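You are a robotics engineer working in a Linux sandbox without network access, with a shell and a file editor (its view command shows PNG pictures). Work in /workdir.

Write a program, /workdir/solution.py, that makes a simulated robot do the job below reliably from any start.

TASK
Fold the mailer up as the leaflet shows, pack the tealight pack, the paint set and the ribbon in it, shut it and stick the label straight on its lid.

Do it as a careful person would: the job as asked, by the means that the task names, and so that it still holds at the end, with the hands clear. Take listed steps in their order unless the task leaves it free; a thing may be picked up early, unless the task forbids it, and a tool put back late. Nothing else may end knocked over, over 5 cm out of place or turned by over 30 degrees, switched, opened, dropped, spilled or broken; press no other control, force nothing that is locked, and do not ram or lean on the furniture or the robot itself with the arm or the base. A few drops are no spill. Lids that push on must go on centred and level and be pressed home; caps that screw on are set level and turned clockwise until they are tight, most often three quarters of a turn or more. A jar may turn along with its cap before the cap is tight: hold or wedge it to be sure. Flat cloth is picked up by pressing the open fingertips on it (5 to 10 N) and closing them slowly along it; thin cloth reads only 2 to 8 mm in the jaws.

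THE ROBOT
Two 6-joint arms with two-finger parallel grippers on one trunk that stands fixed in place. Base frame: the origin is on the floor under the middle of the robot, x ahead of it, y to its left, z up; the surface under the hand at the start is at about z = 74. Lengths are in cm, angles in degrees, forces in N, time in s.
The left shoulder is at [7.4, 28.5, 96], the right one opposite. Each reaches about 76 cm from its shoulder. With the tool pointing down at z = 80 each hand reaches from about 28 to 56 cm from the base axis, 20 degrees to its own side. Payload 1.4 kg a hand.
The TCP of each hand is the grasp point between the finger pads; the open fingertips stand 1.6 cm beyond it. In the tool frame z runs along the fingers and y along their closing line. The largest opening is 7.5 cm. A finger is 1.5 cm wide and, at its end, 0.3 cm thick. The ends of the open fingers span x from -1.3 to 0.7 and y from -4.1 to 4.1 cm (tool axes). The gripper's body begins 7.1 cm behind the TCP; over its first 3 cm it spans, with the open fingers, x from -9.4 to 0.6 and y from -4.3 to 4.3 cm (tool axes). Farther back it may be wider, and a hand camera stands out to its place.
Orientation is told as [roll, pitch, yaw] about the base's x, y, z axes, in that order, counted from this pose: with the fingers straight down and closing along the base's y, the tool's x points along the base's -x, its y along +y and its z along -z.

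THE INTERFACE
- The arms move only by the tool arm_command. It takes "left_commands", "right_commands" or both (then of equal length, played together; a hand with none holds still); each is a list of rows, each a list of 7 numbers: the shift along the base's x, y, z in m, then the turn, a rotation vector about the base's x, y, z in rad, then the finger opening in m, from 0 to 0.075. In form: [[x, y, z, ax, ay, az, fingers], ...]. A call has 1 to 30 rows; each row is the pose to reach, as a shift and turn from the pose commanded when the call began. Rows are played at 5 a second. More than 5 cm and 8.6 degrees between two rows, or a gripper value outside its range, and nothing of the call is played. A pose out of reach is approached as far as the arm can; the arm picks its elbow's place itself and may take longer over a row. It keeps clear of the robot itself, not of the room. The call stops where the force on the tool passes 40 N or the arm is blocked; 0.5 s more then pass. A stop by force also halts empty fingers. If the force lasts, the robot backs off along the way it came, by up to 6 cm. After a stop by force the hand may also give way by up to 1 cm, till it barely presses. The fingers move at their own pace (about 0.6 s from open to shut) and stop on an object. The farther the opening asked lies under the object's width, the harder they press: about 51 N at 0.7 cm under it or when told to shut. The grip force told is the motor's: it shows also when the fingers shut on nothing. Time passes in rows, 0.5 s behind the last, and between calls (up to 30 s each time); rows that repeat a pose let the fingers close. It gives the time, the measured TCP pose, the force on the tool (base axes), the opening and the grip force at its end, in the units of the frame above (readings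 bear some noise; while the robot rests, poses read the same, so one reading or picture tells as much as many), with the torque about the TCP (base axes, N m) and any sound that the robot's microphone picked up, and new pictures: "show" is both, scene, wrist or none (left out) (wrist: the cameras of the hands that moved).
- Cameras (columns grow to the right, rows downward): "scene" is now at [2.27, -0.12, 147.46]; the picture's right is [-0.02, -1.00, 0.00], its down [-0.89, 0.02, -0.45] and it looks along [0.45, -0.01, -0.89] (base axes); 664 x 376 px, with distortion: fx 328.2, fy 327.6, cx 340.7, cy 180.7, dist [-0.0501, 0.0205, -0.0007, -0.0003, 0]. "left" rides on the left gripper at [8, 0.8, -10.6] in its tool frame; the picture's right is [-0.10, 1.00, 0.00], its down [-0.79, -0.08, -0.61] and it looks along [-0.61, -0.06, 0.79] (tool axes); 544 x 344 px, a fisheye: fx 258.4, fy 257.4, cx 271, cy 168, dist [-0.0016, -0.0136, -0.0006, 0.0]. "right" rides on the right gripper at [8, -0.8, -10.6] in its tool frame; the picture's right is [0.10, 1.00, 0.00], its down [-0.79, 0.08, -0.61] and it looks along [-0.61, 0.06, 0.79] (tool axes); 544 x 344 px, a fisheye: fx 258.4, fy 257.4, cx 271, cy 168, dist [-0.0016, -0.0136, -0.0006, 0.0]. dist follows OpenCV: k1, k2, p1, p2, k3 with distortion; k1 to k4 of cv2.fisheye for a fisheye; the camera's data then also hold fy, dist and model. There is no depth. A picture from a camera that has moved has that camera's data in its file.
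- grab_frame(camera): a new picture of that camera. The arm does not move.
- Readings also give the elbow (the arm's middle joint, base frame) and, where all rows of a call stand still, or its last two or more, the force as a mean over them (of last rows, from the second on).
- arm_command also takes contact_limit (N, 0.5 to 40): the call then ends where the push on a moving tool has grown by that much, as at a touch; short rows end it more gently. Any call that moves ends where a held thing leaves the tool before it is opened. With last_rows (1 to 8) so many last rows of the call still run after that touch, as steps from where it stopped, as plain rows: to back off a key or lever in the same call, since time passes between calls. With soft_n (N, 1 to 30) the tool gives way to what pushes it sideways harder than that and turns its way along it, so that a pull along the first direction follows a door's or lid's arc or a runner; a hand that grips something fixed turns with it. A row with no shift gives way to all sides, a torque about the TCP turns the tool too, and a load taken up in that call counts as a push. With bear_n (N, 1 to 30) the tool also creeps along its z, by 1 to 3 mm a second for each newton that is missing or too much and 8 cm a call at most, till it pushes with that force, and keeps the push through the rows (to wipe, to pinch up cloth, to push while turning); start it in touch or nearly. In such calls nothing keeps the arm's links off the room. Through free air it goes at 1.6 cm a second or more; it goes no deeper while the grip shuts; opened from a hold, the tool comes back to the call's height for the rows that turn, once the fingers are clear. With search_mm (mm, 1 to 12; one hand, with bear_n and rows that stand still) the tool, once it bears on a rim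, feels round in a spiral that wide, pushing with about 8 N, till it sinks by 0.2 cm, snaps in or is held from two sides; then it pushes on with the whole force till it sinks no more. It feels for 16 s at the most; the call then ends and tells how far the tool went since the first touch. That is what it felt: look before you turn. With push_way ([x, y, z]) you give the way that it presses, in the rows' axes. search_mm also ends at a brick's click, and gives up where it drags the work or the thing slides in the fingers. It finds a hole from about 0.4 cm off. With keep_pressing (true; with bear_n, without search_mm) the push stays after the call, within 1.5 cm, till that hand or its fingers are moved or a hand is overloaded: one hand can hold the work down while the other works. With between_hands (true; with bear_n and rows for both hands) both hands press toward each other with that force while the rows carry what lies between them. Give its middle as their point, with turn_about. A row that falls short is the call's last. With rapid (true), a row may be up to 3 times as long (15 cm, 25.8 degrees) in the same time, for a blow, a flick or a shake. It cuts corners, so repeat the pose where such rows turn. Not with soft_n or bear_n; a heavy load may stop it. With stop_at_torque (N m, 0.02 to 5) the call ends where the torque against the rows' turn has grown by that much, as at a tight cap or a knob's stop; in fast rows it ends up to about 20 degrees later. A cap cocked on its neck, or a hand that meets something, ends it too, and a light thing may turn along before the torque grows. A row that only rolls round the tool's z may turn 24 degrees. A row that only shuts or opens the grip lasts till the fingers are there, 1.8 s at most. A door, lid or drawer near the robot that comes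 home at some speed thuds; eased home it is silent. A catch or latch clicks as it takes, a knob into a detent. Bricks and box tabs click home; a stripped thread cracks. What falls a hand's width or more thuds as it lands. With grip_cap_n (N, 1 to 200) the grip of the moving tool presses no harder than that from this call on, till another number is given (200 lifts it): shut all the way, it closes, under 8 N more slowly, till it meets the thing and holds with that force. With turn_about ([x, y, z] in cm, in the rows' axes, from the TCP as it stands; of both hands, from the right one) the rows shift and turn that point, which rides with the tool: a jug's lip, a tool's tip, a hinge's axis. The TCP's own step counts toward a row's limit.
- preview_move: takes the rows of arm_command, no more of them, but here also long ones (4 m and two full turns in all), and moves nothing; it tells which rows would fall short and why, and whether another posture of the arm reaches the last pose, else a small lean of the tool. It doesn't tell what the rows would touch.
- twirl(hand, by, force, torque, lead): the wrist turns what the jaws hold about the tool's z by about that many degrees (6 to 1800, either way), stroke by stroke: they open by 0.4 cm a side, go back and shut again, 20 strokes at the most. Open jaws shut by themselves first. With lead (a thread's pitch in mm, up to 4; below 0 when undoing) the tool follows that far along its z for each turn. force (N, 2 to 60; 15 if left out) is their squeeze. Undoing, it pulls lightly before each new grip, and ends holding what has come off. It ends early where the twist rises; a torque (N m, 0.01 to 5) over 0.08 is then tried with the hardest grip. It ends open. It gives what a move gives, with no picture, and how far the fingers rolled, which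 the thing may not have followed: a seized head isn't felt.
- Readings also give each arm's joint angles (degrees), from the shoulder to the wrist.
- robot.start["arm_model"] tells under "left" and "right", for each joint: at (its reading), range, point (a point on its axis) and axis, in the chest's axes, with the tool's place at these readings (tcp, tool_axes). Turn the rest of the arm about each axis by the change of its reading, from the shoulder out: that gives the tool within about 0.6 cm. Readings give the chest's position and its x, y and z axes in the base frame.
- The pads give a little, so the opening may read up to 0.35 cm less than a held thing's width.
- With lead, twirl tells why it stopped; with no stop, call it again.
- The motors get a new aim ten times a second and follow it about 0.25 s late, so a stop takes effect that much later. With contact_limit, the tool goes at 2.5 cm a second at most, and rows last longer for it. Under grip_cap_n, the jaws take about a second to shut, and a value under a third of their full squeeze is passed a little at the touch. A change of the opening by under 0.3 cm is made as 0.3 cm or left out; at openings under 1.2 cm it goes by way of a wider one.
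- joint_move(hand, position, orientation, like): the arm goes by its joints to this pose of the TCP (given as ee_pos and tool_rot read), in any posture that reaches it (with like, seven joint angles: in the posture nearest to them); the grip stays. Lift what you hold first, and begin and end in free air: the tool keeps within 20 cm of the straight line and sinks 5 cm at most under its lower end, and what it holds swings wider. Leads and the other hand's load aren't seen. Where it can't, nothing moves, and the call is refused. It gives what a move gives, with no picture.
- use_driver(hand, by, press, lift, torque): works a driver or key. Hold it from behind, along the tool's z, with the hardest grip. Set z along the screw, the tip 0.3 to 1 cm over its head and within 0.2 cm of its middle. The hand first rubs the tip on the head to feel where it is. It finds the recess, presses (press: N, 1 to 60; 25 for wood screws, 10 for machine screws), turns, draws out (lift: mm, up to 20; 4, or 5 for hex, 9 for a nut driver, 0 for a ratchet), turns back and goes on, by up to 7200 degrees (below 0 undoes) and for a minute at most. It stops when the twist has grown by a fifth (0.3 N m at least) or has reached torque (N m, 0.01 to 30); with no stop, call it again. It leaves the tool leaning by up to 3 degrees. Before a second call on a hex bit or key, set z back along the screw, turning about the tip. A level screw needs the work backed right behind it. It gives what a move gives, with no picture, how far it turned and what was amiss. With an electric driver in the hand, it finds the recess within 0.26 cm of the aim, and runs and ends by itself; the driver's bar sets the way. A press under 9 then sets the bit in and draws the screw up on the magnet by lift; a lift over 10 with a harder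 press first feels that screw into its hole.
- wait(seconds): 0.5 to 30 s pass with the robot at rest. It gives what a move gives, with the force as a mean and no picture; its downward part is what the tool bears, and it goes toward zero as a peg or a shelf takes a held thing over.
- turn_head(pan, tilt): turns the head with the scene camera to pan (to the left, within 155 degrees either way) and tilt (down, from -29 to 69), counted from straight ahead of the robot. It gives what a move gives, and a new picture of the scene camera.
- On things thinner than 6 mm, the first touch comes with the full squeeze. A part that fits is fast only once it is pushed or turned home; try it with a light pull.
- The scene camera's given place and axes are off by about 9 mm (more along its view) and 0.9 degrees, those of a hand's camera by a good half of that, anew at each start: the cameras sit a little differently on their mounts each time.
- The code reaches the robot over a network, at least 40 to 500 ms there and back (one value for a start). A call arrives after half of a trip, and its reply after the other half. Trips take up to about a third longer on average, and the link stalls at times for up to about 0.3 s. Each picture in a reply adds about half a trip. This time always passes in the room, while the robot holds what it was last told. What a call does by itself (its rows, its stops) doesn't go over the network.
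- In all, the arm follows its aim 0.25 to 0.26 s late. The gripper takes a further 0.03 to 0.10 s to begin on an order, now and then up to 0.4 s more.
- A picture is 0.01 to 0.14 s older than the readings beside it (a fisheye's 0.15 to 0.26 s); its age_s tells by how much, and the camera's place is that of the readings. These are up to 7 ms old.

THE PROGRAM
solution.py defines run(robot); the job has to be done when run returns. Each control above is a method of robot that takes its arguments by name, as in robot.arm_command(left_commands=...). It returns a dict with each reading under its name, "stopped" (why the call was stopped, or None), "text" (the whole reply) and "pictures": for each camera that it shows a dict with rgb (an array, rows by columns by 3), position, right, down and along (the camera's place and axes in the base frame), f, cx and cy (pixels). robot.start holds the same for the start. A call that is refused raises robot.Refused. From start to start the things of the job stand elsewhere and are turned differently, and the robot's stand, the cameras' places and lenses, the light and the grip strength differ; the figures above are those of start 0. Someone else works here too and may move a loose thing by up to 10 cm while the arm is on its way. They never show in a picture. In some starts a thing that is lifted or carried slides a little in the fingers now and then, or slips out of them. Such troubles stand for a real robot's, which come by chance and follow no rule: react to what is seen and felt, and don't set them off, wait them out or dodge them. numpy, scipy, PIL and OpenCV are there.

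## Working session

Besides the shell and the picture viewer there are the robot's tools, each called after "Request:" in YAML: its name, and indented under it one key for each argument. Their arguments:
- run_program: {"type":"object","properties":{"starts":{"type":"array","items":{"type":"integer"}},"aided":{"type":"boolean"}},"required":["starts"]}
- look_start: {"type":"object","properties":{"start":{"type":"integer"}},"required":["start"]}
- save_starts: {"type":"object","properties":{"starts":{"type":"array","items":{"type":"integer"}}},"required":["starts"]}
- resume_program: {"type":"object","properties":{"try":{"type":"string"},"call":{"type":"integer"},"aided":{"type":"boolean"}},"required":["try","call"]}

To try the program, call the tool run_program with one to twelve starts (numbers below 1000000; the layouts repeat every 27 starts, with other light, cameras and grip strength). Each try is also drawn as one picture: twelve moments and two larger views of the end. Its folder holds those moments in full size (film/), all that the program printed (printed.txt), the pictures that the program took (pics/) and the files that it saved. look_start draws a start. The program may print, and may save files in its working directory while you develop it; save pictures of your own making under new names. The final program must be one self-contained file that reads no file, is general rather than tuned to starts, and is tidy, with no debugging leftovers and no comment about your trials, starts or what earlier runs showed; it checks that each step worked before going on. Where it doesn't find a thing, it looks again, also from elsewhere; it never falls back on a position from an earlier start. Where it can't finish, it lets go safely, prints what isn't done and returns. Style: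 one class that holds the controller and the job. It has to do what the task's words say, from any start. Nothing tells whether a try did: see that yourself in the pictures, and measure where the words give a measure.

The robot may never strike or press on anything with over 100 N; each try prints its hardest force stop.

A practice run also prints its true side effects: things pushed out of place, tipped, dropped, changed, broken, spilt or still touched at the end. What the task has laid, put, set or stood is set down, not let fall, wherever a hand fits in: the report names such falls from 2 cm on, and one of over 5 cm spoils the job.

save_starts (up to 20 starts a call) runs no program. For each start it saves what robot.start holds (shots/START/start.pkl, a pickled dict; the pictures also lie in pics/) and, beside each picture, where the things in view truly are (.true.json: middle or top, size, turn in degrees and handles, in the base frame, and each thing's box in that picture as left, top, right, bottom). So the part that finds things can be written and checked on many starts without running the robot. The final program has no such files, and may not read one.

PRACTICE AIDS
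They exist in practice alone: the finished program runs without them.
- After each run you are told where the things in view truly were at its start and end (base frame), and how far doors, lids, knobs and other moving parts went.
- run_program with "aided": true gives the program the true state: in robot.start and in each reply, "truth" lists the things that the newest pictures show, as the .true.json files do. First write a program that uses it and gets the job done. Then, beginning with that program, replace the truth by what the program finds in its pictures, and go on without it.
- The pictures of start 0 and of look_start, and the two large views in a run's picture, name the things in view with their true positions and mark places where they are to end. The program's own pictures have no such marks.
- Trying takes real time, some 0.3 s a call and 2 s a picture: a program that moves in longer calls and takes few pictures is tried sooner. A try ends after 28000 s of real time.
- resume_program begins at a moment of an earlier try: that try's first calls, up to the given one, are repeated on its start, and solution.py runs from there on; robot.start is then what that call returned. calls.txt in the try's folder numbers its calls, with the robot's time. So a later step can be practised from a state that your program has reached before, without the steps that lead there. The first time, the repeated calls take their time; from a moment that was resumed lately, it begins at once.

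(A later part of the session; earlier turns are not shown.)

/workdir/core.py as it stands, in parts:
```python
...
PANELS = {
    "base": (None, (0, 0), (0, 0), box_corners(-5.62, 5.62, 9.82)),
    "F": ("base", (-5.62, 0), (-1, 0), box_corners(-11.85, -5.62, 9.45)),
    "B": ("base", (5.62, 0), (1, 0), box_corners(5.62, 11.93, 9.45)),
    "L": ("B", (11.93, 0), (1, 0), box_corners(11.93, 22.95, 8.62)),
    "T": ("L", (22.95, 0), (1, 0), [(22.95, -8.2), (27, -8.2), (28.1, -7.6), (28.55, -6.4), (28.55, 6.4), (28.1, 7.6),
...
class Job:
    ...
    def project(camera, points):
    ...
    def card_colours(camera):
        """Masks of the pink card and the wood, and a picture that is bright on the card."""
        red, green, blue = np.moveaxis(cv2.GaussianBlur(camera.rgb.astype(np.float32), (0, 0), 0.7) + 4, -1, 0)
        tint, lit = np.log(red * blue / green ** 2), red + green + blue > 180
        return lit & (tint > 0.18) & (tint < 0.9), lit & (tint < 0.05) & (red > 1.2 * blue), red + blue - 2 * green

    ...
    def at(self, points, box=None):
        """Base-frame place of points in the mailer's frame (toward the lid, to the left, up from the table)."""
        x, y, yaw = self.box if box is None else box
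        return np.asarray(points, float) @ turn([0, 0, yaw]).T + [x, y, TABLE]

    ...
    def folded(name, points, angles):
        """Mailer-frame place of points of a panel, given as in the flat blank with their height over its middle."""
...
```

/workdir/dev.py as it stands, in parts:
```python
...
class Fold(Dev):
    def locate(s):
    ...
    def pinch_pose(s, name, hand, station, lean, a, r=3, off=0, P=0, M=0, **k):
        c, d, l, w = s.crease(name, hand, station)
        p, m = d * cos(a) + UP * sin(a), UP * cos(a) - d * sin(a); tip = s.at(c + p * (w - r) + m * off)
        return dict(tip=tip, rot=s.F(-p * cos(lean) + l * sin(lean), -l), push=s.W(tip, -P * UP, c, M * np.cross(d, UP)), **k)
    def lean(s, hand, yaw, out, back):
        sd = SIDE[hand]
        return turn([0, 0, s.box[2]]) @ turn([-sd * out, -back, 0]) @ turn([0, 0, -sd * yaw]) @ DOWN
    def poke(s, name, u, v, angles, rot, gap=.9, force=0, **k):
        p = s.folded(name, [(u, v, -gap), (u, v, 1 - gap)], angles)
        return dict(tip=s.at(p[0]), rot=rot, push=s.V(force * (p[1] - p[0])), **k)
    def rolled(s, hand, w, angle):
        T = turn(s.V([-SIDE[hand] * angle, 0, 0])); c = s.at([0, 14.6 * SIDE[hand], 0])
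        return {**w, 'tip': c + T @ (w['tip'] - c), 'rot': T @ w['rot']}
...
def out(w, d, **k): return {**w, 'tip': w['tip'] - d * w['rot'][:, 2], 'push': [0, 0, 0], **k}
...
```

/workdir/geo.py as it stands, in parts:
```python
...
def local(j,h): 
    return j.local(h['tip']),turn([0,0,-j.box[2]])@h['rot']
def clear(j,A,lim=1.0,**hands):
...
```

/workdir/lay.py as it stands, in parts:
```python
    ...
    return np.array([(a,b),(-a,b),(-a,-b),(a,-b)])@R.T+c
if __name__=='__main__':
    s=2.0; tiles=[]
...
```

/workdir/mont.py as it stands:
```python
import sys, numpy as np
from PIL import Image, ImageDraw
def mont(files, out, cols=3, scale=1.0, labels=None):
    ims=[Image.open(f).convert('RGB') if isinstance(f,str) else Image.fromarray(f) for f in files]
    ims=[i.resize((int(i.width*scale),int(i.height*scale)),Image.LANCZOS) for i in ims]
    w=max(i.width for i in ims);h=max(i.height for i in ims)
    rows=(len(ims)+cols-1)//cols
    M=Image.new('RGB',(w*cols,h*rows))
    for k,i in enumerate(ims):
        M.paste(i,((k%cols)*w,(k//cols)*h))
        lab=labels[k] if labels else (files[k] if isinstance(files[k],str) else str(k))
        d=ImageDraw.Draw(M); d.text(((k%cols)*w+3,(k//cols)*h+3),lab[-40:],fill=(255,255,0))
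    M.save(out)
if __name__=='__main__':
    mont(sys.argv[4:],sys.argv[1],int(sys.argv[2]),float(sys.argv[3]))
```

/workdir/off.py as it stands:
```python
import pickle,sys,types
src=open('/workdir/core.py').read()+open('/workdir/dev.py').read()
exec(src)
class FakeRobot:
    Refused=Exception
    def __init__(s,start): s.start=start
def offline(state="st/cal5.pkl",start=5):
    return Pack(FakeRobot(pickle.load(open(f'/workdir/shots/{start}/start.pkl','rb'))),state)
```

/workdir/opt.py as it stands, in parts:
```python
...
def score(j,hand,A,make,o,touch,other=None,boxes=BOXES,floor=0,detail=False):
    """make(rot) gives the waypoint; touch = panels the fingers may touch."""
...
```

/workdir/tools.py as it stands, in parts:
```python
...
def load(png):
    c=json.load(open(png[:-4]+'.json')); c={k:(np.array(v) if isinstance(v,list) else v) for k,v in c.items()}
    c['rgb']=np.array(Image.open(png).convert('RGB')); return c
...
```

```bash
cd /workdir; for r in 028 029 ; do echo "### $r"; sed -n '/^def exp/,$p' runs/${r}_start5/solution.py | cut -c1-330; grep . runs/${r}_start5/printed.txt | cut -c1-150; done | head -60; grep -l "CHECKPOINT B " runs/*/printed.txt
```

```text
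### 028
def exp(robot):
    j = Fold(robot, '/workdir/st/ear1.pkl'); j.show = ['right']
    hold = lambda a, **k: j.pinch_pose('F', 'left', 6, 30, a, **k)
    j.move(right=dict(tip=j.at([5, -25, 14])))
    j.move(left=hold(90, P=1, M=18)); j.box = np.array([40.2, 0, 0]); j.move(left=hold(90, P=1, M=18, step=1), rest=2); j.tell('moved'); j.locate()
    w = j.lidpush('right', 35, 0); out = lambda w, d: {**w, 'tip': w['tip'] - d * w['rot'][:, 2]}
    j.move(left=[j.rolled('left', hold(80, M=8), a) for a in (8, 16, 24)], right={**out(w, 12), 'free': 1}); j.snap('lift')
    j.move(right=w); j.snap('under', 'scene', 'right')
    j.move(left=[j.rolled('left', hold(a, M=18), r) for a, r in ((83, 16), (87, 8))] + [hold(90, P=12, M=30)], right=[w, w, j.lidpush('right', 40)]); j.snap('down')
    wing = lambda b, p=1: j.lidpush('right', b, p)
    for part in ([55, 65, 75], [85, 95, 105]):
        j.move(right=[wing(b) for b in part], left=hold(90, P=12, M=35), rest=2); j.snap('B%d' % part[-1])
    j.move(left=[hold(70, P=10), hold(55, P=8)]); j.tell('F55')
    for part in ([115, 125], [135], [145], [155]):
        j.move(right=[wing(b) for b in part], rest=2); j.snap('B%d' % part[-1])
    j.move(right=[wing(b, 0) for b in (130, 110, 90, 70)] + [out(wing(70, 0), 10)]); j.move(left=[hold(75, P=10, M=10), hold(90, P=10, M=18)]); j.snap('end')
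    j.save('B')
[97] moved: F=89 rfe=92 | 40.9 -0.4 74.2 -90.0 0 | R[10.34,-27.84,14.2] F[-2,0,0] g0.0
[99] lift: F=81 li=6 lo=3 lt=12 | 41.5 1.0 79.9 -90.0 21 | R[12.1,-18.12,8.43] F[-1,0,1] g0.0
[102] under: F=81 li=7 lo=2 lt=12 | 41.5 1.0 79.9 -90.0 21 | R[13.85,-6.92,4.65] F[-3,0,1] g0.0
[104] down: B=21 F=92 lo=2 lt=1 rbe=6 rw=24 ro=29 rt=6 | 42.2 -0.1 74.8 -89.0 4 | R[13.5,-7.45,3.99] F[0,-2,-6] g0.0
[106] B75: B=56 F=92 lo=2 lt=1 L=-8 rbe=-5 rw=22 ro=32 rt=6 | 41.7 -0.3 74.7 -91.0 4 | R[9.83,-8.18,6.67] F[6,-3,-6] g0.0
[108] B105: B=87 F=92 lo=2 L=-11 rbe=-11 rfe=92 rw=17 ro=10 | 41.3 -0.5 74.8 -92.0 4 | R[6.04,-8.15,7.54] F[7,-6,-4] g0.0
[109] F55: B=81 F=65 lfe=1 lo=2 L=-12 rbe=-9 rfe=92 rw=16 ro=9 | 40.7 0.1 75.2 -91.0 10 | R[5.53,-7.68,8.26] F[6,-6,0] g0.0
[111] B125: B=129 F=62 lfe=1 lw=1 L=1 rbe=-7 rfe=92 rw=8 ro=5 | 40.9 -0.2 74.9 -92.0 7 | R[1.18,-6.21,6.14] F[1,1,1] g0.0
[113] B135: B=137 F=59 lfe=1 lw=1 L=-2 rbe=-7 rfe=92 rw=8 ro=5 | 40.9 -0.2 74.5 -92.0 4 | R[0.78,-6.25,5.04] F[4,0,2] g0.0
[115] B145: B=140 F=55 lfe=1 lw=1 L=-1 rbe=-8 rfe=92 rw=8 ro=6 | 41.0 -0.2 74.1 -92.0 0 | R[0.91,-6.29,4.35] F[5,-1,4] g0.0
[117] B155: B=142 F=55 lfe=1 lw=1 L=-4 rbe=-11 rfe=92 rw=8 ro=9 | 41.0 -0.2 74.1 -92.0 0 | R[0.83,-6.31,4.06] F[4,-2,9] g0.0
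[120] end: B=79 F=89 lbe=-1 lfe=1 li=1 lo=1 lt=1 rbe=-3 rw=8 | 41.5 -0.3 74.1 -92.0 0 | R[9.36,-16.33,12.2] F[-1,0,0] g0.0
CHECKPOINT B call 120 t 285.2
### 029
def exp(robot):
    j = Fold(robot, '/workdir/st/B.pkl'); j.show = ['right']; j.locate()
    j.box = np.array([41.3, -.3, -1.5])
    hold = lambda a, **k: j.pinch_pose('F', 'left', 6, 30, a, **k)
    out = lambda w, d: {**w, 'tip': w['tip'] - d * w['rot'][:, 2], 'push': [0, 0, 0]}
    def ear(e, f=0, r=3):
        I = lambda *v: np.interp(e, [60, 100, 170], v)
        return j.poke('rbe', 5.62 + r, -9.45 - 3.5, {'B': 80, 'rbe': e}, j.lean('right', 120, I(48, 38, 36), I(22, 15, 22)), force=f)
    j.move(right=[{**out(ear(-25), 9), 'free': 1}, ear(-25)]); j.snap('before')
    for part in (range(0, 91, 15), range(105, 151, 15), [170]):
        j.move(right=[ear(e, 1 + e / 120) for e in part], rest=2); j.tell('ear%d' % part[-1])
    j.move(right=[ear(135), ear(100), ear(75), out(ear(75), 10)]); j.snap('ear', 'scene', 'right')
    j.locate(); j.save('ears')
    w = j.roller('right', 20, 12, 50, gap=1, f=0)
    j.move(left=[j.rolled('left', hold(82, M=8), a) for a in (8, 16)], right=[{**out(w, 10), 'tip': j.at([-3, -30, 16]), 'free': 1}, out(w, 7)]); j.snap('lift')
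    j.move(right=w); j.snap('under', 'scene', 'right')
    j.move(left=[j.rolled('left', hold(86, M=15), 8), hold(90, P=12, M=20)]); j.snap('down')
    for o, ti, ou, g, gap, f in ((45, 25, 45, 0, .8, .8), (70, 40, 35, 0, .6, 1.2), (88, 55, 25, 2, .4, 1.6), (90, 80, 20, 6, .3, 2), (90, 105, 15, 5.8, .3, 2), (90, 130, 10, 4.2, .3, 1), (90, 155, 5, 2.6, .2, 0), (90, 180, 0, 0, .15, 0)):
        j.move(right=j.roller('right', o, ti, ou, g=g, gap=gap, f=f, step=1.5) if 0 else {**j.roller('right', o, ti, ou, g=g, gap=gap, f=f), 'step': 1.2}, rest=2); j.snap('r%d_%d' % (o, ti))
    print(j.reply['text'][-600:])
    j.save('squeezed')
    j.move(right=dict(grip=4), rest=3); j.snap('open', 'right'); j.move(right=out({**j.roller('right', 90, 180, 0), 'grip': 4}, 10)); j.snap('end', 'scene', 'right', 'left')
[122] before: F=89 lfe=1 lo=1 lt=1 rbe=-6 rfe=92 rw=8 ro=8 | 41.5 -0.2 74.1 -91.0 0 | R[9.74,-13.15,3.66] F[0,-4,2] g0.0
[123] ear90: F=90 lfe=1 lo=1 lt=1 rbe=23 rfe=92 rw=8 | 41.5 0.1 74.1 -90.0 0 | R[5.01,-12.23,4.53] F[1,-7,1] g0.0
[124] ear150: B=69 F=90 lfe=1 rbe=115 rfe=92 rw=8 ro=7 | 41.6 0.6 74.1 -89.0 0 | R[4.41,-7.04,4.16] F[0,-2,0] g0.0
[125] ear170: B=62 F=90 lfe=1 lt=1 rbe=127 rfe=92 rw=8 ro=7 | 41.6 0.6 74.1 -89.0 0 | R[5.72,-6.6,4.12] F[-1,-1,0] g0.0
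[128] ear: F=91 lbe=-1 lfe=1 lt=1 rbe=66 rfe=92 ro=7 | 41.6 0.6 74.1 -89.0 0 | R[0.22,-17.99,10.53] F[1,0,0] g0.0
CHECKPOINT ears call 128 t 301.3
runs/025_start5/printed.txt
runs/026_start5/printed.txt
runs/028_start5/printed.txt
```

View /workdir/view/a.png

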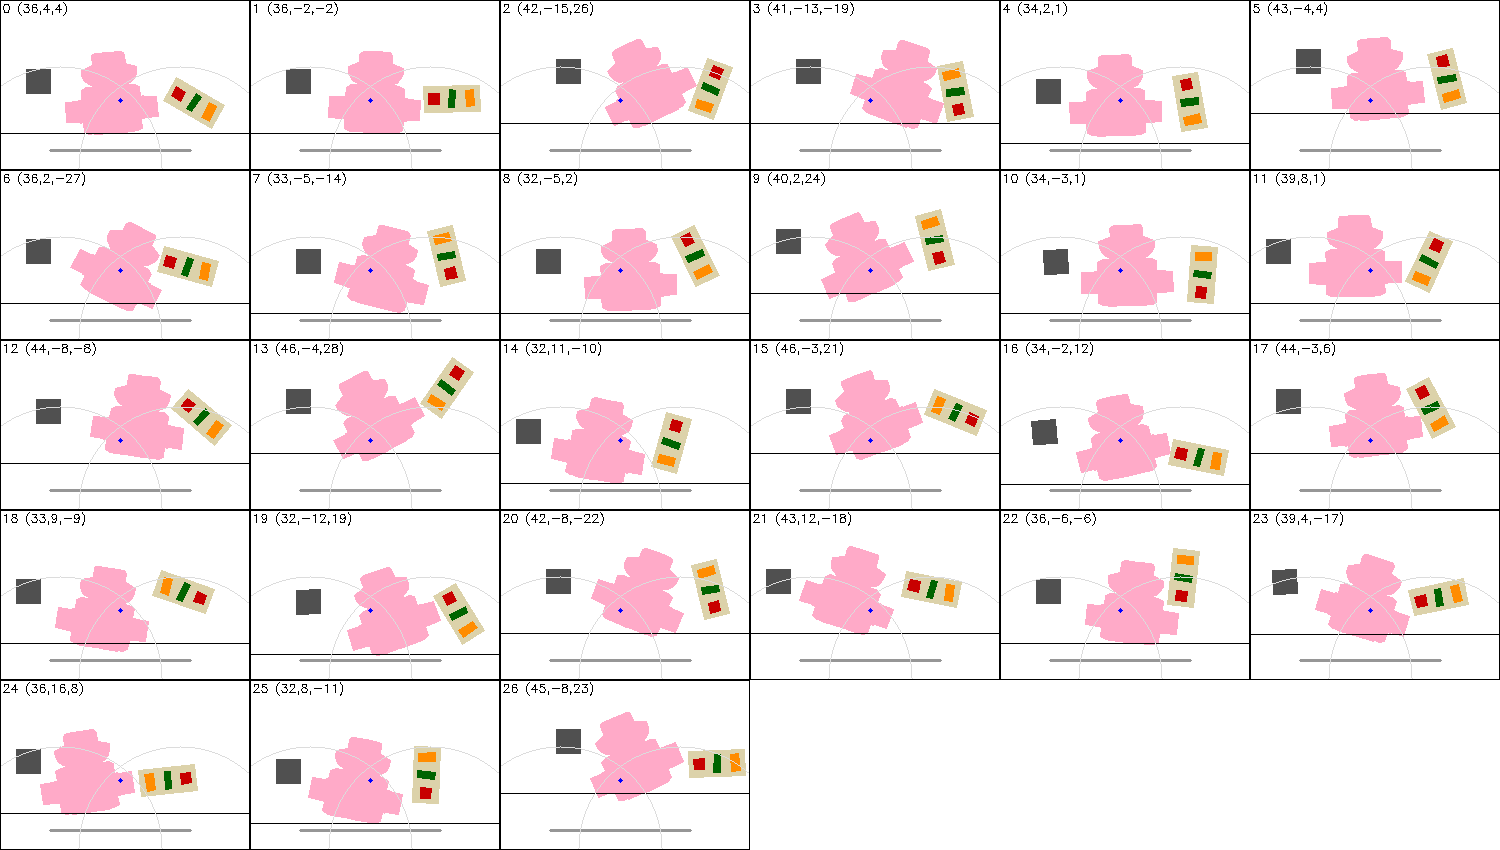

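```bash
cd /workdir; mkdir -p old; cp core.py dev.py exp*.py old/; cat > loc_test.py <<'EOF'
import glob,pickle,time,sys
from off import *
from scipy.optimize import minimize
def truebox(truth):
    f=SimpleNamespace(robot=SimpleNamespace(truth=truth),box=np.zeros(3)); Fold.locate(f); return f.box,f.angles
def edges(c,n=3):
    c=np.array(c,float); e=np.roll(c,-1,0)-c
    p=(c[:,None]+e[:,None]*(np.arange(n)/n)[:,None]).reshape(-1,2); return np.c_[p,np.zeros(len(p))]
RIMS={n:edges(PANELS[n][3]) for n in PANELS}
J=Job.__new__(Job)
def silhouette(cam,box,angles,shape,origin,zoom):
    m=np.zeros(shape,np.uint8)
    P=[Job.folded(n,RIMS[n],angles) for n in RIMS]
    px=((Job.project(cam,J.at(np.vstack(P),box))-origin+.5)*zoom-.5)
    for poly in np.split(np.round(px*16).astype(np.int32),np.cumsum([len(p) for p in P])[:-1]): cv2.fillPoly(m,[poly],1,shift=4)
    return m
def fit(cam,box,angles,free):
    pink,wood,_=Job.card_colours(cam); score=pink.astype(np.float32)-wood
    c=Job.project(cam,J.at([5,0,3],box)).astype(int); o=np.maximum(c-[130,130],0); zoom=3
    S=cv2.resize(score[o[1]:o[1]+230,o[0]:o[0]+260],None,fx=zoom,fy=zoom)/zoom**2
    def cost(x):
        A={**angles,**{n:angles.get(n,0)+x[3+i]*free[n] for i,n in enumerate(free)}}
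        return -cv2.sumElems(cv2.bitwise_and(S,S,mask=silhouette(cam,box+x[:3]*[1,1,3],A,S.shape,o,zoom)))[0]+3*(x[3:]**2).sum()
    x=np.zeros(3+len(free)); n=0
    for size in (1.5,.5):
        r=minimize(cost,x,method='Nelder-Mead',options=dict(initial_simplex=x+size*np.vstack([np.zeros(len(x)),np.eye(len(x))]),xatol=.03,fatol=.5,adaptive=True)); x=r.x; n+=r.nfev
    return box+x[:3]*[1,1,3],{k:round(angles.get(k,0)+x[3+i]*free[k]) for i,k in enumerate(free)},n
if __name__=='__main__':
    rng=np.random.default_rng(0); files=sorted(glob.glob('runs/0[2-7]*/snap_*scene.pkl')); print(len(files))
    for f in files[::6]:
        cam,b,truth,h=pickle.load(open(f,'rb'))
        m=[t for t in truth if t['name']=='mailer']
        if not m or m[0]['tilt']>1: continue
        box,A=truebox(truth); A0={k:v+rng.normal()*3*(abs(v)>20) for k,v in A.items()}
        t=time.time(); e,F,n=fit(cam,box+rng.normal(size=3)*[1,1,3],A0,dict(F=6,B=6,L=6))
        print(f[5:8],f.split('_')[-2][:8].ljust(8),(e-box).round(2),F,{k:round(A.get(k,-99)) for k in F},n,'%.1fs'%(time.time()-t))
EOF
python3 loc_test.py
```

```text
169
020 above    [-0.42  0.16  0.32] {'F': 19, 'B': 0, 'L': 0} {'F': 23, 'B': 0, 'L': -99} 521 4.7s
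024 ear      [-0.44  0.11  0.37] {'F': 86, 'B': 0, 'L': 0} {'F': 90, 'B': -99, 'L': -99} 512 4.4s
025 B105     [-0.47  0.16 -0.09] {'F': 90, 'B': 1, 'L': -1} {'F': 90, 'B': -99, 'L': -99} 566 5.3s
026 B135     [-0.45  0.12  0.62] {'F': 54, 'B': -2, 'L': 4} {'F': 54, 'B': -99, 'L': -99} 545 4.8s
028 B155     [-0.39  0.13 -0.28] {'F': 56, 'B': 142, 'L': -1} {'F': 55, 'B': 142, 'L': -4} 540 4.4s
029 down     [-0.56  0.05  0.12] {'F': 82, 'B': 22, 'L': 12} {'F': 91, 'B': -99, 'L': -99} 557 4.9s
029 130      [-0.43  0.04  0.53] {'F': 92, 'B': 62, 'L': 3} {'F': 91, 'B': 62, 'L': -99} 456 4.1s
030 ear90    [-0.47  0.03 -0.35] {'F': 101, 'B': -3, 'L': -7} {'F': 90, 'B': -99, 'L': -99} 490 4.4s
030 130      [-0.53  0.05  0.13] {'F': 92, 'B': 67, 'L': 4} {'F': 91, 'B': 69, 'L': -99} 524 4.6s
031 push92   [-0.44  0.04 -0.05] {'F': 94, 'B': 91, 'L': 2} {'F': 91, 'B': 91, 'L': -1} 621 4.4s
033 140      [-0.34  0.1   0.3 ] {'F': 59, 'B': 143, 'L': -1} {'F': 56, 'B': 139, 'L': -1} 533 4.7s
034 before   [-0.48  0.07  0.24] {'F': 87, 'B': 83, 'L': 1} {'F': 90, 'B': 92, 'L': -99} 518 4.1s
034 ear      [-0.49  0.16  0.3 ] {'F': 102, 'B': 85, 'L': -1} {'F': 92, 'B': 92, 'L': -99} 507 3.6s
035 ear150   [-0.44  0.17  0.18] {'F': 90, 'B': 68, 'L': 2} {'F': 91, 'B': 77, 'L': -99} 613 4.4s
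036 130      [-0.46  0.07  0.41] {'F': 90, 'B': 76, 'L': 0} {'F': 91, 'B': 74, 'L': -99} 458 3.7s
037 ear170   [-0.52  0.12  0.27] {'F': 103, 'B': 78, 'L': -14} {'F': 90, 'B': 76, 'L': -13} 822 6.0s
039 swapped  [-0.48  0.12  0.42] {'F': 96, 'B': 92, 'L': -15} {'F': 89, 'B': 88, 'L': -99} 529 4.8s
039 ear90    [0.13 0.04 2.61] {'F': 7, 'B': 2, 'L': 0} {'F': -99, 'B': -99, 'L': -99} 525 4.9s
041 packed   [ -0.21   0.03 -12.01] {'F': 62, 'B': 0, 'L': 17} {'F': 89, 'B': -99, 'L': -99} 652 5.9s
043 V        [ 0.24 -3.07  4.5 ] {'F': 69, 'B': 111, 'L': 44} {'F': 90, 'B': 91, 'L': 31} 590 5.3s
047 packed   [-0.36  0.01  0.99] {'F': 83, 'B': 93, 'L': -14} {'F': 89, 'B': 89, 'L': -11} 794 6.6s
050 off      [-0.68  0.37  0.07] {'F': 66, 'B': -19, 'L': 143} {'F': 90, 'B': -99, 'L': 45} 631 5.0s
053 off      [ 5.63  2.52 -2.11] {'F': -5, 'B': -44, 'L': -28} {'F': -99, 'B': -99, 'L': 6} 708 5.5s
057 in       [-5.56 -0.65 26.6 ] {'F': 71, 'B': -12, 'L': 117} {'F': 90, 'B': -99, 'L': 84} 693 5.1s
061 off      [ -0.49  -0.31 -13.63] {'F': 91, 'B': -60, 'L': 18} {'F': 90, 'B': -99, 'L': 50} 743 5.2s
066 over     [-0.57  3.33  0.42] {'F': 103, 'B': 92, 'L': 95} {'F': 89, 'B': 91, 'L': 90} 572 4.3s
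070 done     [-1.67 -1.72  0.67] {'F': 99, 'B': 93, 'L': 112} {'F': 89, 'B': 91, 'L': 91} 539 3.4s
```

```bash
cd /workdir; cat > t3.py <<'EOF'
from loc_test import *
from mont import mont
ims=[]
for pat in ('020*/snap*above_scene','031*/snap*push92_scene','047*/snap*packed_scene','070*/snap*done_scene'):
    cam,b,truth,h=pickle.load(open(glob.glob('runs/'+pat+'.pkl')[0],'rb')); box,A=truebox(truth); print(box,b)
    c=Job.project(cam,J.at([5,0,3],box)).astype(int); o=np.maximum(c-[110,100],0); z=3
    im=cv2.resize(cam.rgb[o[1]:o[1]+170,o[0]:o[0]+220],None,fx=z,fy=z,interpolation=cv2.INTER_CUBIC)
    if '070' in pat or '047' in pat: A={**dict(F=90,B=90,lo=90,ro=90,lt=90,rt=90,li=90,ri=90,lfe=90,rfe=90,lbe=90,rbe=90),**(dict(L=90,T=90,lw=90,rw=90) if '070' in pat else {}),**A}
    m=silhouette(cam,box,A,im.shape[:2],o,z); im[cv2.morphologyEx(m,cv2.MORPH_GRADIENT,np.ones((2,2),np.uint8))>0]=(0,255,0); ims.append(im)
mont(ims,'view/a.png',2)
EOF
python3 t3.py
```

```text
[42.6  -3.58  4.57] [42.1  -3.42  4.78]
[41.54  0.2   0.  ] [41.71  0.28  0.57]
[40.42 -6.15 -0.57] [40.4  -5.86 -0.57]
[ 44.68   2.6  -29.89] [40.96 -5.56 -1.72]
```

View /workdir/view/a.png

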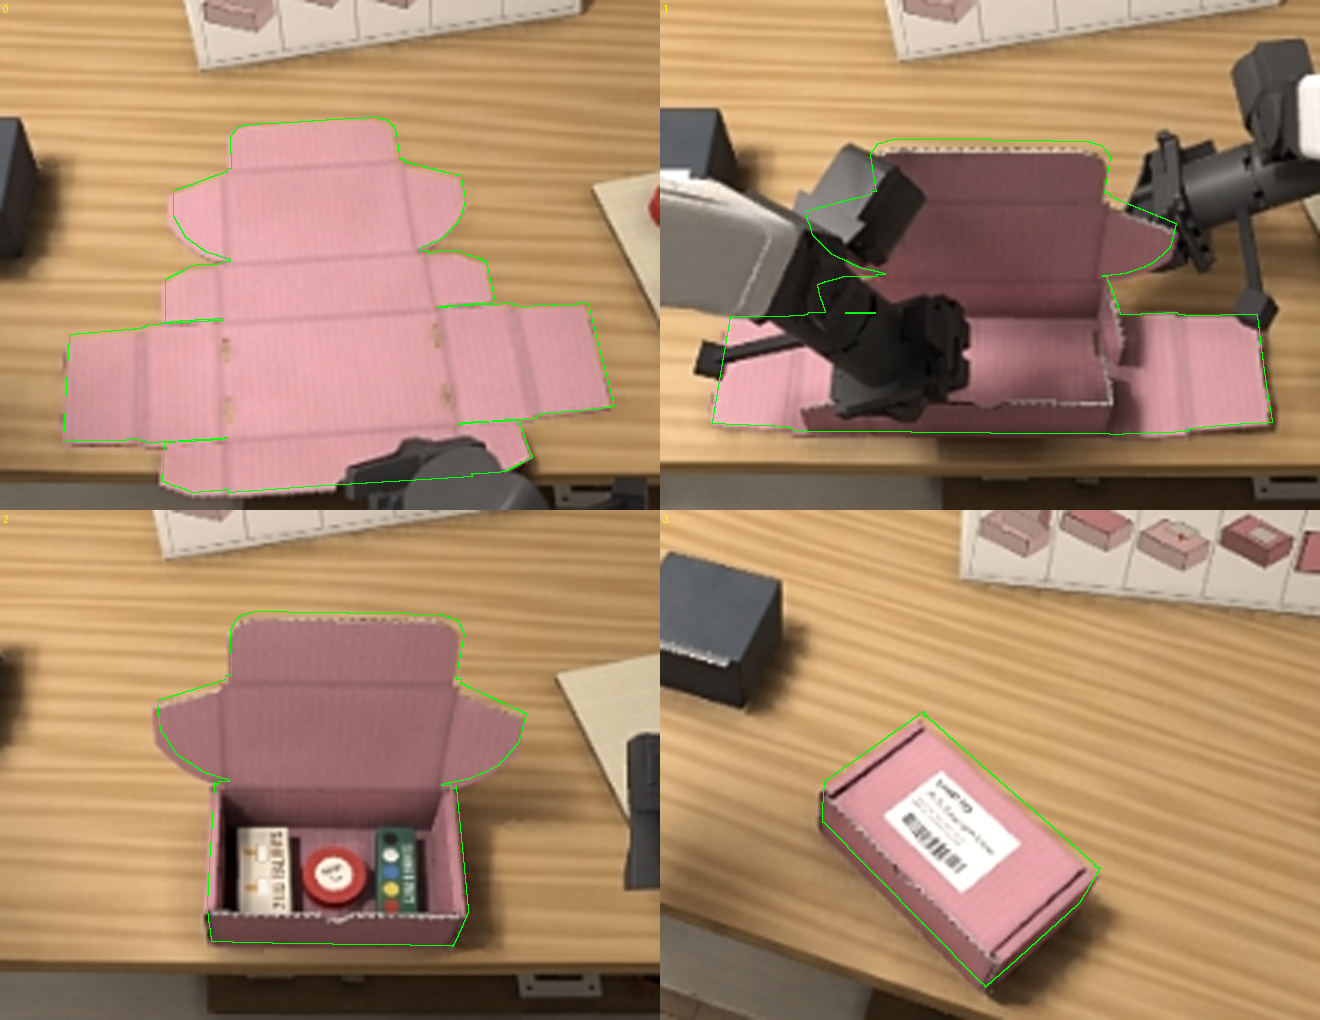

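```bash
cd /workdir; for r in 025 026 027; do echo "### $r"; sed -n '/^def exp/,$p' runs/${r}_start5/solution.py | sed -n '4,9p' | cut -c1-300; grep . runs/${r}_start5/printed.txt | head -8 | cut -c1-150; done; cat opt.py | head -50; python3 -c "
from off import *
j=offline(); print(j.arms['right'].limits, j.arms['left'].limits)"
```

```text
### 025
    up = lambda w, dz: {**w, 'tip': w['tip'] + [0, 0, dz]}
    j.move(right=dict(tip=j.at([5, -25, 14])))
    j.move(left=hold(90, P=3, M=28)); j.box = np.array([40.5, 0, 0]); j.move(left=hold(90, P=3, M=28, step=1), rest=2); j.tell('moved'); j.locate()
    j.move(left=[hold(75, P=3), hold(58), up(hold(55), 3)], right=dict(tip=j.at([16.5, -20, 8]), rot=j.lean('right', 0, 45, 20))); j.snap('lift')
    j.move(right=[dict(tip=j.at([16.5, -17, 2.5])), dict(tip=j.at([16.5, -10.5, 2.5]))]); j.snap('under', 'scene', 'right')
    wing = lambda b, f=2: j.poke('rw', 16.5, -10.8, {'B': b}, j.lean('right', 0, np.interp(b, [15, 40], [45, 58]), np.interp(b, [15, 60], [20, 12])), gap=np.interp(b, [30, 90], [1.8, .7]), force=f)
[97] moved: F=89 rfe=92 | 41.2 -0.6 74.2 -91.0 0 | R[10.14,-27.81,14.17] F[0,-1,1] g0.0
[99] lift: F=51 lo=1 rfe=92 | 41.8 -0.3 76.4 -90.0 4 | R[16.48,-20.01,7.67] F[2,-2,-1] g0.0
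[102] under: F=51 lo=1 | 41.8 -0.3 76.4 -90.0 4 | R[16.44,-10.3,2.85] F[0,0,0] g0.0
[104] down: F=90 lo=1 rbe=1 rw=1 | 41.6 -0.6 74.2 -91.0 0 | R[16.43,-10.3,2.84] F[-1,0,0] g0.0
[106] B45: F=90 lo=1 rbe=1 rw=1 ro=1 | 41.6 -0.6 74.2 -91.0 0 | R[13.85,-10.37,6.9] F[1,0,0] g0.0
[108] B75: F=90 lo=1 rbe=1 rfe=92 rw=1 ro=1 | 41.6 -0.6 74.2 -91.0 0 | R[8.7,-10.48,10.42] F[1,0,0] g0.0
[110] B105: F=90 lo=1 rbe=1 rfe=92 ro=1 | 41.6 -0.6 74.2 -91.0 0 | R[2.6,-10.74,10.42] F[2,0,-1] g0.0
[111] F55: F=55 lo=1 rbe=1 rfe=92 ro=1 | 41.6 -0.6 74.2 -91.0 0 | R[2.58,-10.73,10.42] F[1,0,0] g0.0
### 026
    j.move(right=dict(tip=j.at([5, -25, 14])))
    j.move(left=hold(90, P=1, M=18)); j.box = np.array([40.2, 0, 0]); j.move(left=hold(90, P=1, M=18, step=1), rest=2); j.tell('moved'); j.locate()
    j.move(left=j.rolled('left', hold(85, M=12), 14), right=dict(tip=j.at([15.5, -20, 8]), rot=j.lean('right', 0, 45, 20))); j.snap('lift')
    j.move(right=[dict(tip=j.at([15.5, -17, 1.8])), dict(tip=j.at([15.5, -9.5, 1.8]))]); j.snap('under', 'scene', 'right')
    def wing(b):
        d = np.interp(b, [90, 140], [9.9, 8]); f = .6 * (.406 * b + 7) / d
[97] moved: F=89 rfe=92 | 40.9 -0.4 74.2 -90.0 0 | R[10.33,-27.84,14.23] F[-2,0,0] g0.0
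[99] lift: F=86 lbe=1 lo=3 lt=7 | 41.1 0.0 76.5 -90.0 10 | R[15.52,-20.04,7.77] F[1,-1,0] g0.0
[102] under: F=86 lfe=1 lo=3 lt=6 rw=2 ro=-1 | 41.6 0.5 76.5 -88.0 9 | R[16.37,-10.47,2.36] F[0,-2,1] g0.0
[104] down: B=8 F=92 lo=1 lt=1 L=2 rw=15 ro=1 | 41.6 1.3 74.3 -88.0 2 | R[15.37,-9.72,2.5] F[-3,-1,-1] g0.0
[106] B45: F=91 li=1 lt=1 rw=9 | 41.6 1.3 74.1 -88.0 0 | R[13.34,-8.39,6.64] F[2,-1,0] g0.0
[108] B75: F=91 lt=1 rfe=92 rw=9 | 41.6 1.3 74.1 -88.0 0 | R[7.77,-7.59,9.42] F[1,-1,0] g0.0
[110] B105: F=91 li=1 lt=1 rfe=92 | 41.6 1.3 74.1 -88.0 0 | R[1.76,-7.27,8.49] F[1,0,-1] g0.0
[111] F55: F=54 lt=1 rfe=92 | 42.0 0.5 74.2 -90.0 0 | R[1.75,-7.26,8.5] F[1,0,-1] g0.0
### 027
    j.move(right=dict(tip=j.at([5, -25, 14])))
    j.move(left=hold(90, P=1, M=18)); j.box = np.array([40.2, 0, 0]); j.move(left=hold(90, P=1, M=18, step=1), rest=2); j.tell('moved'); j.locate()
    w = j.lidpush('right', 35, 0); out = lambda w, d: {**w, 'tip': w['tip'] - d * w['rot'][:, 2]}
    j.move(left=[j.rolled('left', hold(80, M=8), a) for a in (8, 16, 24)], right=out(w, 12)); j.snap('lift')
    j.move(right=w); j.snap('under', 'scene', 'right')
    j.move(left=[j.rolled('left', hold(a, M=18), r) for a, r in ((83, 16), (87, 8))] + [hold(90, P=12, M=30)], right=[w, w, j.lidpush('right', 40)]); j.snap('down')
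[97] moved: F=89 rfe=92 | 41.0 -0.4 74.2 -90.0 0 | R[10.37,-27.84,14.21] F[-1,0,0] g0.0
Traceback (most recent call last):
  File "solution.py", line 528, in run
    try: exp(robot)
         ~~~^^^^^^^
  File "solution.py", line 595, in exp
    j.move(left=[j.rolled('left', hold(80, M=8), a) for a in (8, 16, 24)], right=out(w, 12)); j.snap('lift')
    ~~~~~~^^^^^^^^^^^^^^^^^^^^^^^^^^^^^^^^^^^^^^^^^^^^^^^^^^^^^^^^^^^^^^^^^^^^^^^^^^^^^^^^^^
"""Offline search of tool orientations along a sweep."""
from geo import *
from scipy.spatial import cKDTree
LIM=np.array([[-148,173],[-88,118],[2,175],[-88,88],[2,178],[-118,118.]])
def aik(hand,tip,R):
    sd=SIDE[hand]; W=tip-R@[4.4,0,18.23]-[6,30*sd,96]; ph=np.degrees(np.arctan2(W[1],W[0])); A=turn([0,0,-ph])@R; z=A[:,2]
    q5=np.degrees(np.arccos(np.clip(-sd*z[1],-1,1))); s=np.degrees(np.arctan2(z[0],z[2]))%360
    dx,dz=np.hypot(*W[:2])-2-7.39*sin(s),W[2]-7.39*cos(s); d=np.hypot(dx,dz); slack=51.62-d
    e=np.degrees(np.arccos(np.clip((d*d-26.4**2-25.22**2)/(2*26.4*25.22),-1,1)))
    q2=np.degrees(np.arctan2(dx,dz)-np.arctan2(25.22*sin(e),26.4+25.22*cos(e))); q3=e+13.76
    x=turn([sd*q5,0,0])@turn([0,-s,0])@A[:,0]; q6=np.degrees(np.arctan2(-x[2],x[0]))
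    return np.array([-sd*ph,q2,q3,s-q2-q3,q5,q6]),slack
def amargin(hand,tip,R):
    q,slack=aik(hand,tip,R); return min(np.minimum(q-LIM[:,0],LIM[:,1]-q).min()/6,slack)
BOXES=[(38,-2,0),(41,-2,0),(38,14,0),(40,10,0)]
def coarse(hand,g,_c={}):
    if (hand,g) not in _c:
        c,lab=cloud(hand,g); _,i=np.unique((c/np.where(c[:,2:]>-4,.5,1.3)).round(),axis=0,return_index=True); _c[hand,g]=c[i],lab[i]
    return _c[hand,g]
def score(j,hand,A,make,o,touch,other=None,boxes=BOXES,floor=0,detail=False):
    """make(rot) gives the waypoint; touch = panels the fingers may touch."""
    out={}
    for b in boxes:
        j.box=np.array(b,float); h=make(j.lean(hand,*o)); c,lab=coarse(hand,h.get('grip',0)); w=c@h['rot'].T+h['tip']
        out['reach']=min(out.get('reach',9),amargin(hand,h['tip'],h['rot']))
        out['robot']=min(out.get('robot',9),np.hypot(np.maximum(w[:,0]-15,0),np.maximum(w[:,2]-91,0)).min()-2)
    if min(out.values())<-1 and not detail: return min(out.values())-2
    p=j.local(w); far=c[:,2]<-5
    out['table']=p[far,2].min()-floor
    for n in PANELS:
        o_,R_=frame(n,A); ctr=o_+R_@np.r_[np.mean(PANELS[n][3],0),0]
        k=np.linalg.norm(p-ctr,axis=1)<16
        if n+'!' in touch:
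            k&=c[:,2]<-1.5; out[n]=(pdist(n,A,p[k])/np.minimum(-c[k,2],7)).min()*7; continue
        if n in touch: k&=far
        if k.any(): out[n]=pdist(n,A,p[k]).min()
    if other:
        oh,f=other; g=f(); out['hands']=cKDTree(coarse(oh,g.get('grip',0))[0]@g['rot'].T+g['tip']).query(w)[0].min()-2.5
    return ' '.join(f'{k}={v:.1f}' for k,v in out.items() if v<2.5) if detail else min(2.5,min(out.values()))
def search(j,hand,keys,yaws=range(-30,151,30),outs=range(0,61,12),backs=range(-12,61,12),pen=.012,**kw):
    G=np.array([(y,o,b) for y in yaws for o in outs for b in backs if np.hypot(o,b)<70]); D=np.linalg.norm((G[:,None]-G)*[.6,1,1],axis=2)
    cost=np.zeros(len(G)); back=[]
    for tag,A,make,touch,other in keys:
        s=np.array([score(j,hand,A,make,o,touch,other,**kw) for o in G]); T=cost[None]+pen*D+1e-4*D**2; back.append(T.argmin(1))
        cost=T.min(1)+np.exp(-1.2*s)*3+2e-3*np.hypot(G[:,1]-20,G[:,2])
    i=cost.argmin(); path=[]
    for b in back[::-1]: path.append(i); i=b[i]
    for (tag,A,make,touch,other),i in zip(keys,path[::-1]): print(tag,G[i].tolist(),score(j,hand,A,make,G[i],touch,other,detail=True,**kw))
[[-148.  173.]
 [ -88.  118.]
 [   2.  175.]
 [ -88.   88.]
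 [   2.  178.]
 [-118.  118.]] [[-148.  173.]
 [ -88.  118.]
 [   2.  175.]
 [ -88.   88.]
 [   2.  178.]
 [-118.  118.]]
```

```bash
cd /workdir; cat > t3.py <<'EOF'
from geo import *
j=offline(); 
for a in j.arms.values(): a.error*=0
def unroll(w,a): return j.rolled('left',w,-a)
def fork(b,yaw,o,back,g=7.5,d=9.3,v=6.5,gap=1):
    R=j.lean('right',yaw,o,back); w=j.poke('L',5.62+d,-v,{'B':b},R,gap=gap,grip=g); w['tip']=w['tip']+R[:,1]*g/2; return w
for box in ((40.5,-2,0),(38.5,15,0),(41,8,0)):
    j.box=np.array(box,float); print(box)
    A=dict(F=88,rfe=92)
    for o,back in ((70,15),(64,15)):
      w=fork(20,5,o,back); print(' ',j.local(w['tip']-w['rot'][:,1]*3.75))
      for roll in (10,13,16):
        ww=unroll(w,roll); print('  roll',roll,'|',clear(j,A,1.5,right=ww),'||',clear(j,A,1.5,right=out(ww,4)))
    for b,yaw,o,back in ((20,5,70,15),(40,22,68,12),(60,42,66,10),(80,60,62,5)):
        print('  ',b,clear(j,{**A,'B':b},1.2,right=fork(b,yaw,o,back),left=j.pinch_pose('F','left',6,30,90)))
EOF
python3 t3.py
```

```text
(40.5, -2, 0)
  [14.7  -6.5   2.39]
  roll 10 | Rm4 table:f-=-2.8 L:f-=0.5 rbe:cam=1.4 rbe:f-=1.3 rw:f-=-0.1 ro:cam=-0.1 rt:cam=0.1 ri:cam=-0.1 ri:stalk=0.9 || Rm3 table:f-=-2.2 rbe:f-=1.3 rw:f-=-0.1 ri:cam=-0.1 ri:stalk=1.5
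  roll 13 | Rm4 table:f-=-4.2 rbe:body=1.4 rbe:cam=1.2 rw:f-=0.1 ro:cam=-0.1 rt:cam=0.0 rt:stalk=1.3 ri:cam=-0.1 ri:stalk=-0.1 || Rm3 table:f-=-3.8 rw:f-=1.1 ri:cam=-0.1 ri:stalk=-0.1
  roll 16 | Rm3 table:f-=-5.8 rbe:body=1.0 rbe:cam=1.2 rw:f-=1.5 ro:cam=-0.1 rt:cam=-0.1 ri:cam=-0.1 ri:stalk=0.8 || Rm2 table:f-=-5.6 ri:cam=-0.1 ri:stalk=0.5
  [14.7  -6.5   2.39]
  roll 10 | Rm5 table:f-=-2.0 L:f-=0.3 rbe:cam=1.3 rbe:f-=1.1 rw:f-=-0.1 ro:cam=-0.1 rt:cam=-0.1 ri:cam=-0.1 || Rm4 table:f-=-1.0 rbe:f-=1.1 rw:f-=-0.1 ri:cam=0.3
  roll 13 | Rm5 table:f-=-3.5 L:f-=1.4 rbe:body=1.4 rbe:cam=1.0 rw:f-=-0.1 ro:cam=-0.1 rt:cam=0.0 rt:stalk=1.1 ri:cam=-0.1 ri:stalk=0.4 || Rm4 table:f-=-2.7 rw:f-=0.4 ri:cam=-0.1 ri:stalk=1.2
  roll 16 | Rm4 table:f-=-5.0 rbe:body=1.0 rbe:cam=0.8 rw:f-=0.7 ro:cam=-0.1 ro:stalk=1.5 rt:cam=-0.1 rt:stalk=0.8 ri:cam=-0.1 ri:stalk=-0.1 || Rm3 table:f-=-4.4 rt:cam=1.5 ri:cam=-0.1 ri:stalk=-0.1
   20 Rm6 L:f-=-0.0 rw:f-=-0.1 | Lm14 F:f+=-0.0 F:f-=-0.1 lfe:f+=1.0 lfe:f-=1.0 | hands=15.5
   40 Rm6 L:f-=-0.1 rw:body=1.1 rw:f-=-0.1 | Lm14 F:f+=-0.0 F:f-=-0.1 lfe:f+=1.0 lfe:f-=1.0 | hands=12.5
   60 Rm7 L:f-=0.0 rw:body=0.3 rw:f-=-0.1 rw:rack=1.1 | Lm14 F:f+=-0.0 F:f-=-0.1 lfe:f+=1.0 lfe:f-=1.0 | hands=9.6
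   80 Rm7 L:f-=0.3 rw:body=-0.0 rw:f-=-0.1 rw:rack=0.6 | Lm14 F:f+=-0.0 F:f-=-0.1 lfe:f+=1.0 lfe:f-=1.0 | hands=7.7
(38.5, 15, 0)
  [14.7  -6.5   2.39]
  roll 10 | Rm7 table:f-=-2.8 L:f-=0.5 rbe:cam=1.4 rbe:f-=1.3 rw:f-=-0.1 ro:cam=-0.1 rt:cam=0.1 ri:cam=-0.1 ri:stalk=0.9 || Rm8 table:f-=-2.2 rbe:f-=1.3 rw:f-=-0.1 ri:cam=-0.1 ri:stalk=1.5
  roll 13 | Rm6 table:f-=-4.2 rbe:body=1.4 rbe:cam=1.2 rw:f-=0.1 ro:cam=-0.1 rt:cam=0.0 rt:stalk=1.3 ri:cam=-0.1 ri:stalk=-0.1 || Rm7 table:f-=-3.8 rw:f-=1.1 ri:cam=-0.1 ri:stalk=-0.1
  roll 16 | Rm6 table:f-=-5.8 rbe:body=1.0 rbe:cam=1.2 rw:f-=1.5 ro:cam=-0.1 rt:cam=-0.1 ri:cam=-0.1 ri:stalk=0.8 || Rm5 table:f-=-5.6 ri:cam=-0.1 ri:stalk=0.5
  [14.7  -6.5   2.39]
  roll 10 | Rm7 table:f-=-2.0 L:f-=0.3 rbe:cam=1.3 rbe:f-=1.1 rw:f-=-0.1 ro:cam=-0.1 rt:cam=-0.1 ri:cam=-0.1 || Rm9 table:f-=-1.0 rbe:f-=1.1 rw:f-=-0.1 ri:cam=0.3
  roll 13 | Rm7 table:f-=-3.5 L:f-=1.4 rbe:body=1.4 rbe:cam=1.0 rw:f-=-0.1 ro:cam=-0.1 rt:cam=0.0 rt:stalk=1.1 ri:cam=-0.1 ri:stalk=0.4 || Rm8 table:f-=-2.7 rw:f-=0.4 ri:cam=-0.1 ri:stalk=1.2
  roll 16 | Rm6 table:f-=-5.0 rbe:body=1.0 rbe:cam=0.8 rw:f-=0.7 ro:cam=-0.1 ro:stalk=1.5 rt:cam=-0.1 rt:stalk=0.8 ri:cam=-0.1 ri:stalk=-0.1 || Rm8 table:f-=-4.4 rt:cam=1.5 ri:cam=-0.1 ri:stalk=-0.1
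   20 Rm8 L:f-=-0.0 rw:f-=-0.1 | Lm9 F:f+=-0.0 F:f-=-0.1 lfe:f+=1.0 lfe:f-=1.0 | hands=15.5
   40 Rm9 L:f-=-0.1 rw:body=1.1 rw:f-=-0.1 | Lm9 F:f+=-0.0 F:f-=-0.1 lfe:f+=1.0 lfe:f-=1.0 | hands=12.5
   60 Rm11 L:f-=0.0 rw:body=0.3 rw:f-=-0.1 rw:rack=1.1 | Lm9 F:f+=-0.0 F:f-=-0.1 lfe:f+=1.0 lfe:f-=1.0 | hands=9.6
   80 Rm11 L:f-=0.3 rw:body=-0.0 rw:f-=-0.1 rw:rack=0.6 | Lm9 F:f+=-0.0 F:f-=-0.1 lfe:f+=1.0 lfe:f-=1.0 | hands=7.7
(41, 8, 0)
  [14.7  -6.5   2.39]
  roll 10 | Rm7 table:f-=-2.8 L:f-=0.5 rbe:cam=1.4 rbe:f-=1.3 rw:f-=-0.1 ro:cam=-0.1 rt:cam=0.1 ri:cam=-0.1 ri:stalk=0.9 || Rm6 table:f-=-2.2 rbe:f-=1.3 rw:f-=-0.1 ri:cam=-0.1 ri:stalk=1.5
  roll 13 | Rm6 table:f-=-4.2 rbe:body=1.4 rbe:cam=1.2 rw:f-=0.1 ro:cam=-0.1 rt:cam=0.0 rt:stalk=1.3 ri:cam=-0.1 ri:stalk=-0.1 || Rm5 table:f-=-3.8 rw:f-=1.1 ri:cam=-0.1 ri:stalk=-0.1
  roll 16 | Rm6 table:f-=-5.8 rbe:body=1.0 rbe:cam=1.2 rw:f-=1.5 ro:cam=-0.1 rt:cam=-0.1 ri:cam=-0.1 ri:stalk=0.8 || Rm5 table:f-=-5.6 ri:cam=-0.1 ri:stalk=0.5
  [14.7  -6.5   2.39]
  roll 10 | Rm7 table:f-=-2.0 L:f-=0.3 rbe:cam=1.3 rbe:f-=1.1 rw:f-=-0.1 ro:cam=-0.1 rt:cam=-0.1 ri:cam=-0.1 || Rm7 table:f-=-1.0 rbe:f-=1.1 rw:f-=-0.1 ri:cam=0.3
  roll 13 | Rm7 table:f-=-3.5 L:f-=1.4 rbe:body=1.4 rbe:cam=1.0 rw:f-=-0.1 ro:cam=-0.1 rt:cam=0.0 rt:stalk=1.1 ri:cam=-0.1 ri:stalk=0.4 || Rm6 table:f-=-2.7 rw:f-=0.4 ri:cam=-0.1 ri:stalk=1.2
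  roll 16 | Rm7 table:f-=-5.0 rbe:body=1.0 rbe:cam=0.8 rw:f-=0.7 ro:cam=-0.1 ro:stalk=1.5 rt:cam=-0.1 rt:stalk=0.8 ri:cam=-0.1 ri:stalk=-0.1 || Rm6 table:f-=-4.4 rt:cam=1.5 ri:cam=-0.1 ri:stalk=-0.1
   20 Rm8 L:f-=-0.0 rw:f-=-0.1 | Lm12 F:f+=-0.0 F:f-=-0.1 lfe:f+=1.0 lfe:f-=1.0 | hands=15.5
   40 Rm8 L:f-=-0.1 rw:body=1.1 rw:f-=-0.1 | Lm12 F:f+=-0.0 F:f-=-0.1 lfe:f+=1.0 lfe:f-=1.0 | hands=12.5
   60 Rm9 L:f-=0.0 rw:body=0.3 rw:f-=-0.1 rw:rack=1.1 | Lm12 F:f+=-0.0 F:f-=-0.1 lfe:f+=1.0 lfe:f-=1.0 | hands=9.6
   80 Rm9 L:f-=0.3 rw:body=-0.0 rw:f-=-0.1 rw:rack=0.6 | Lm12 F:f+=-0.0 F:f-=-0.1 lfe:f+=1.0 lfe:f-=1.0 | hands=7.7
```

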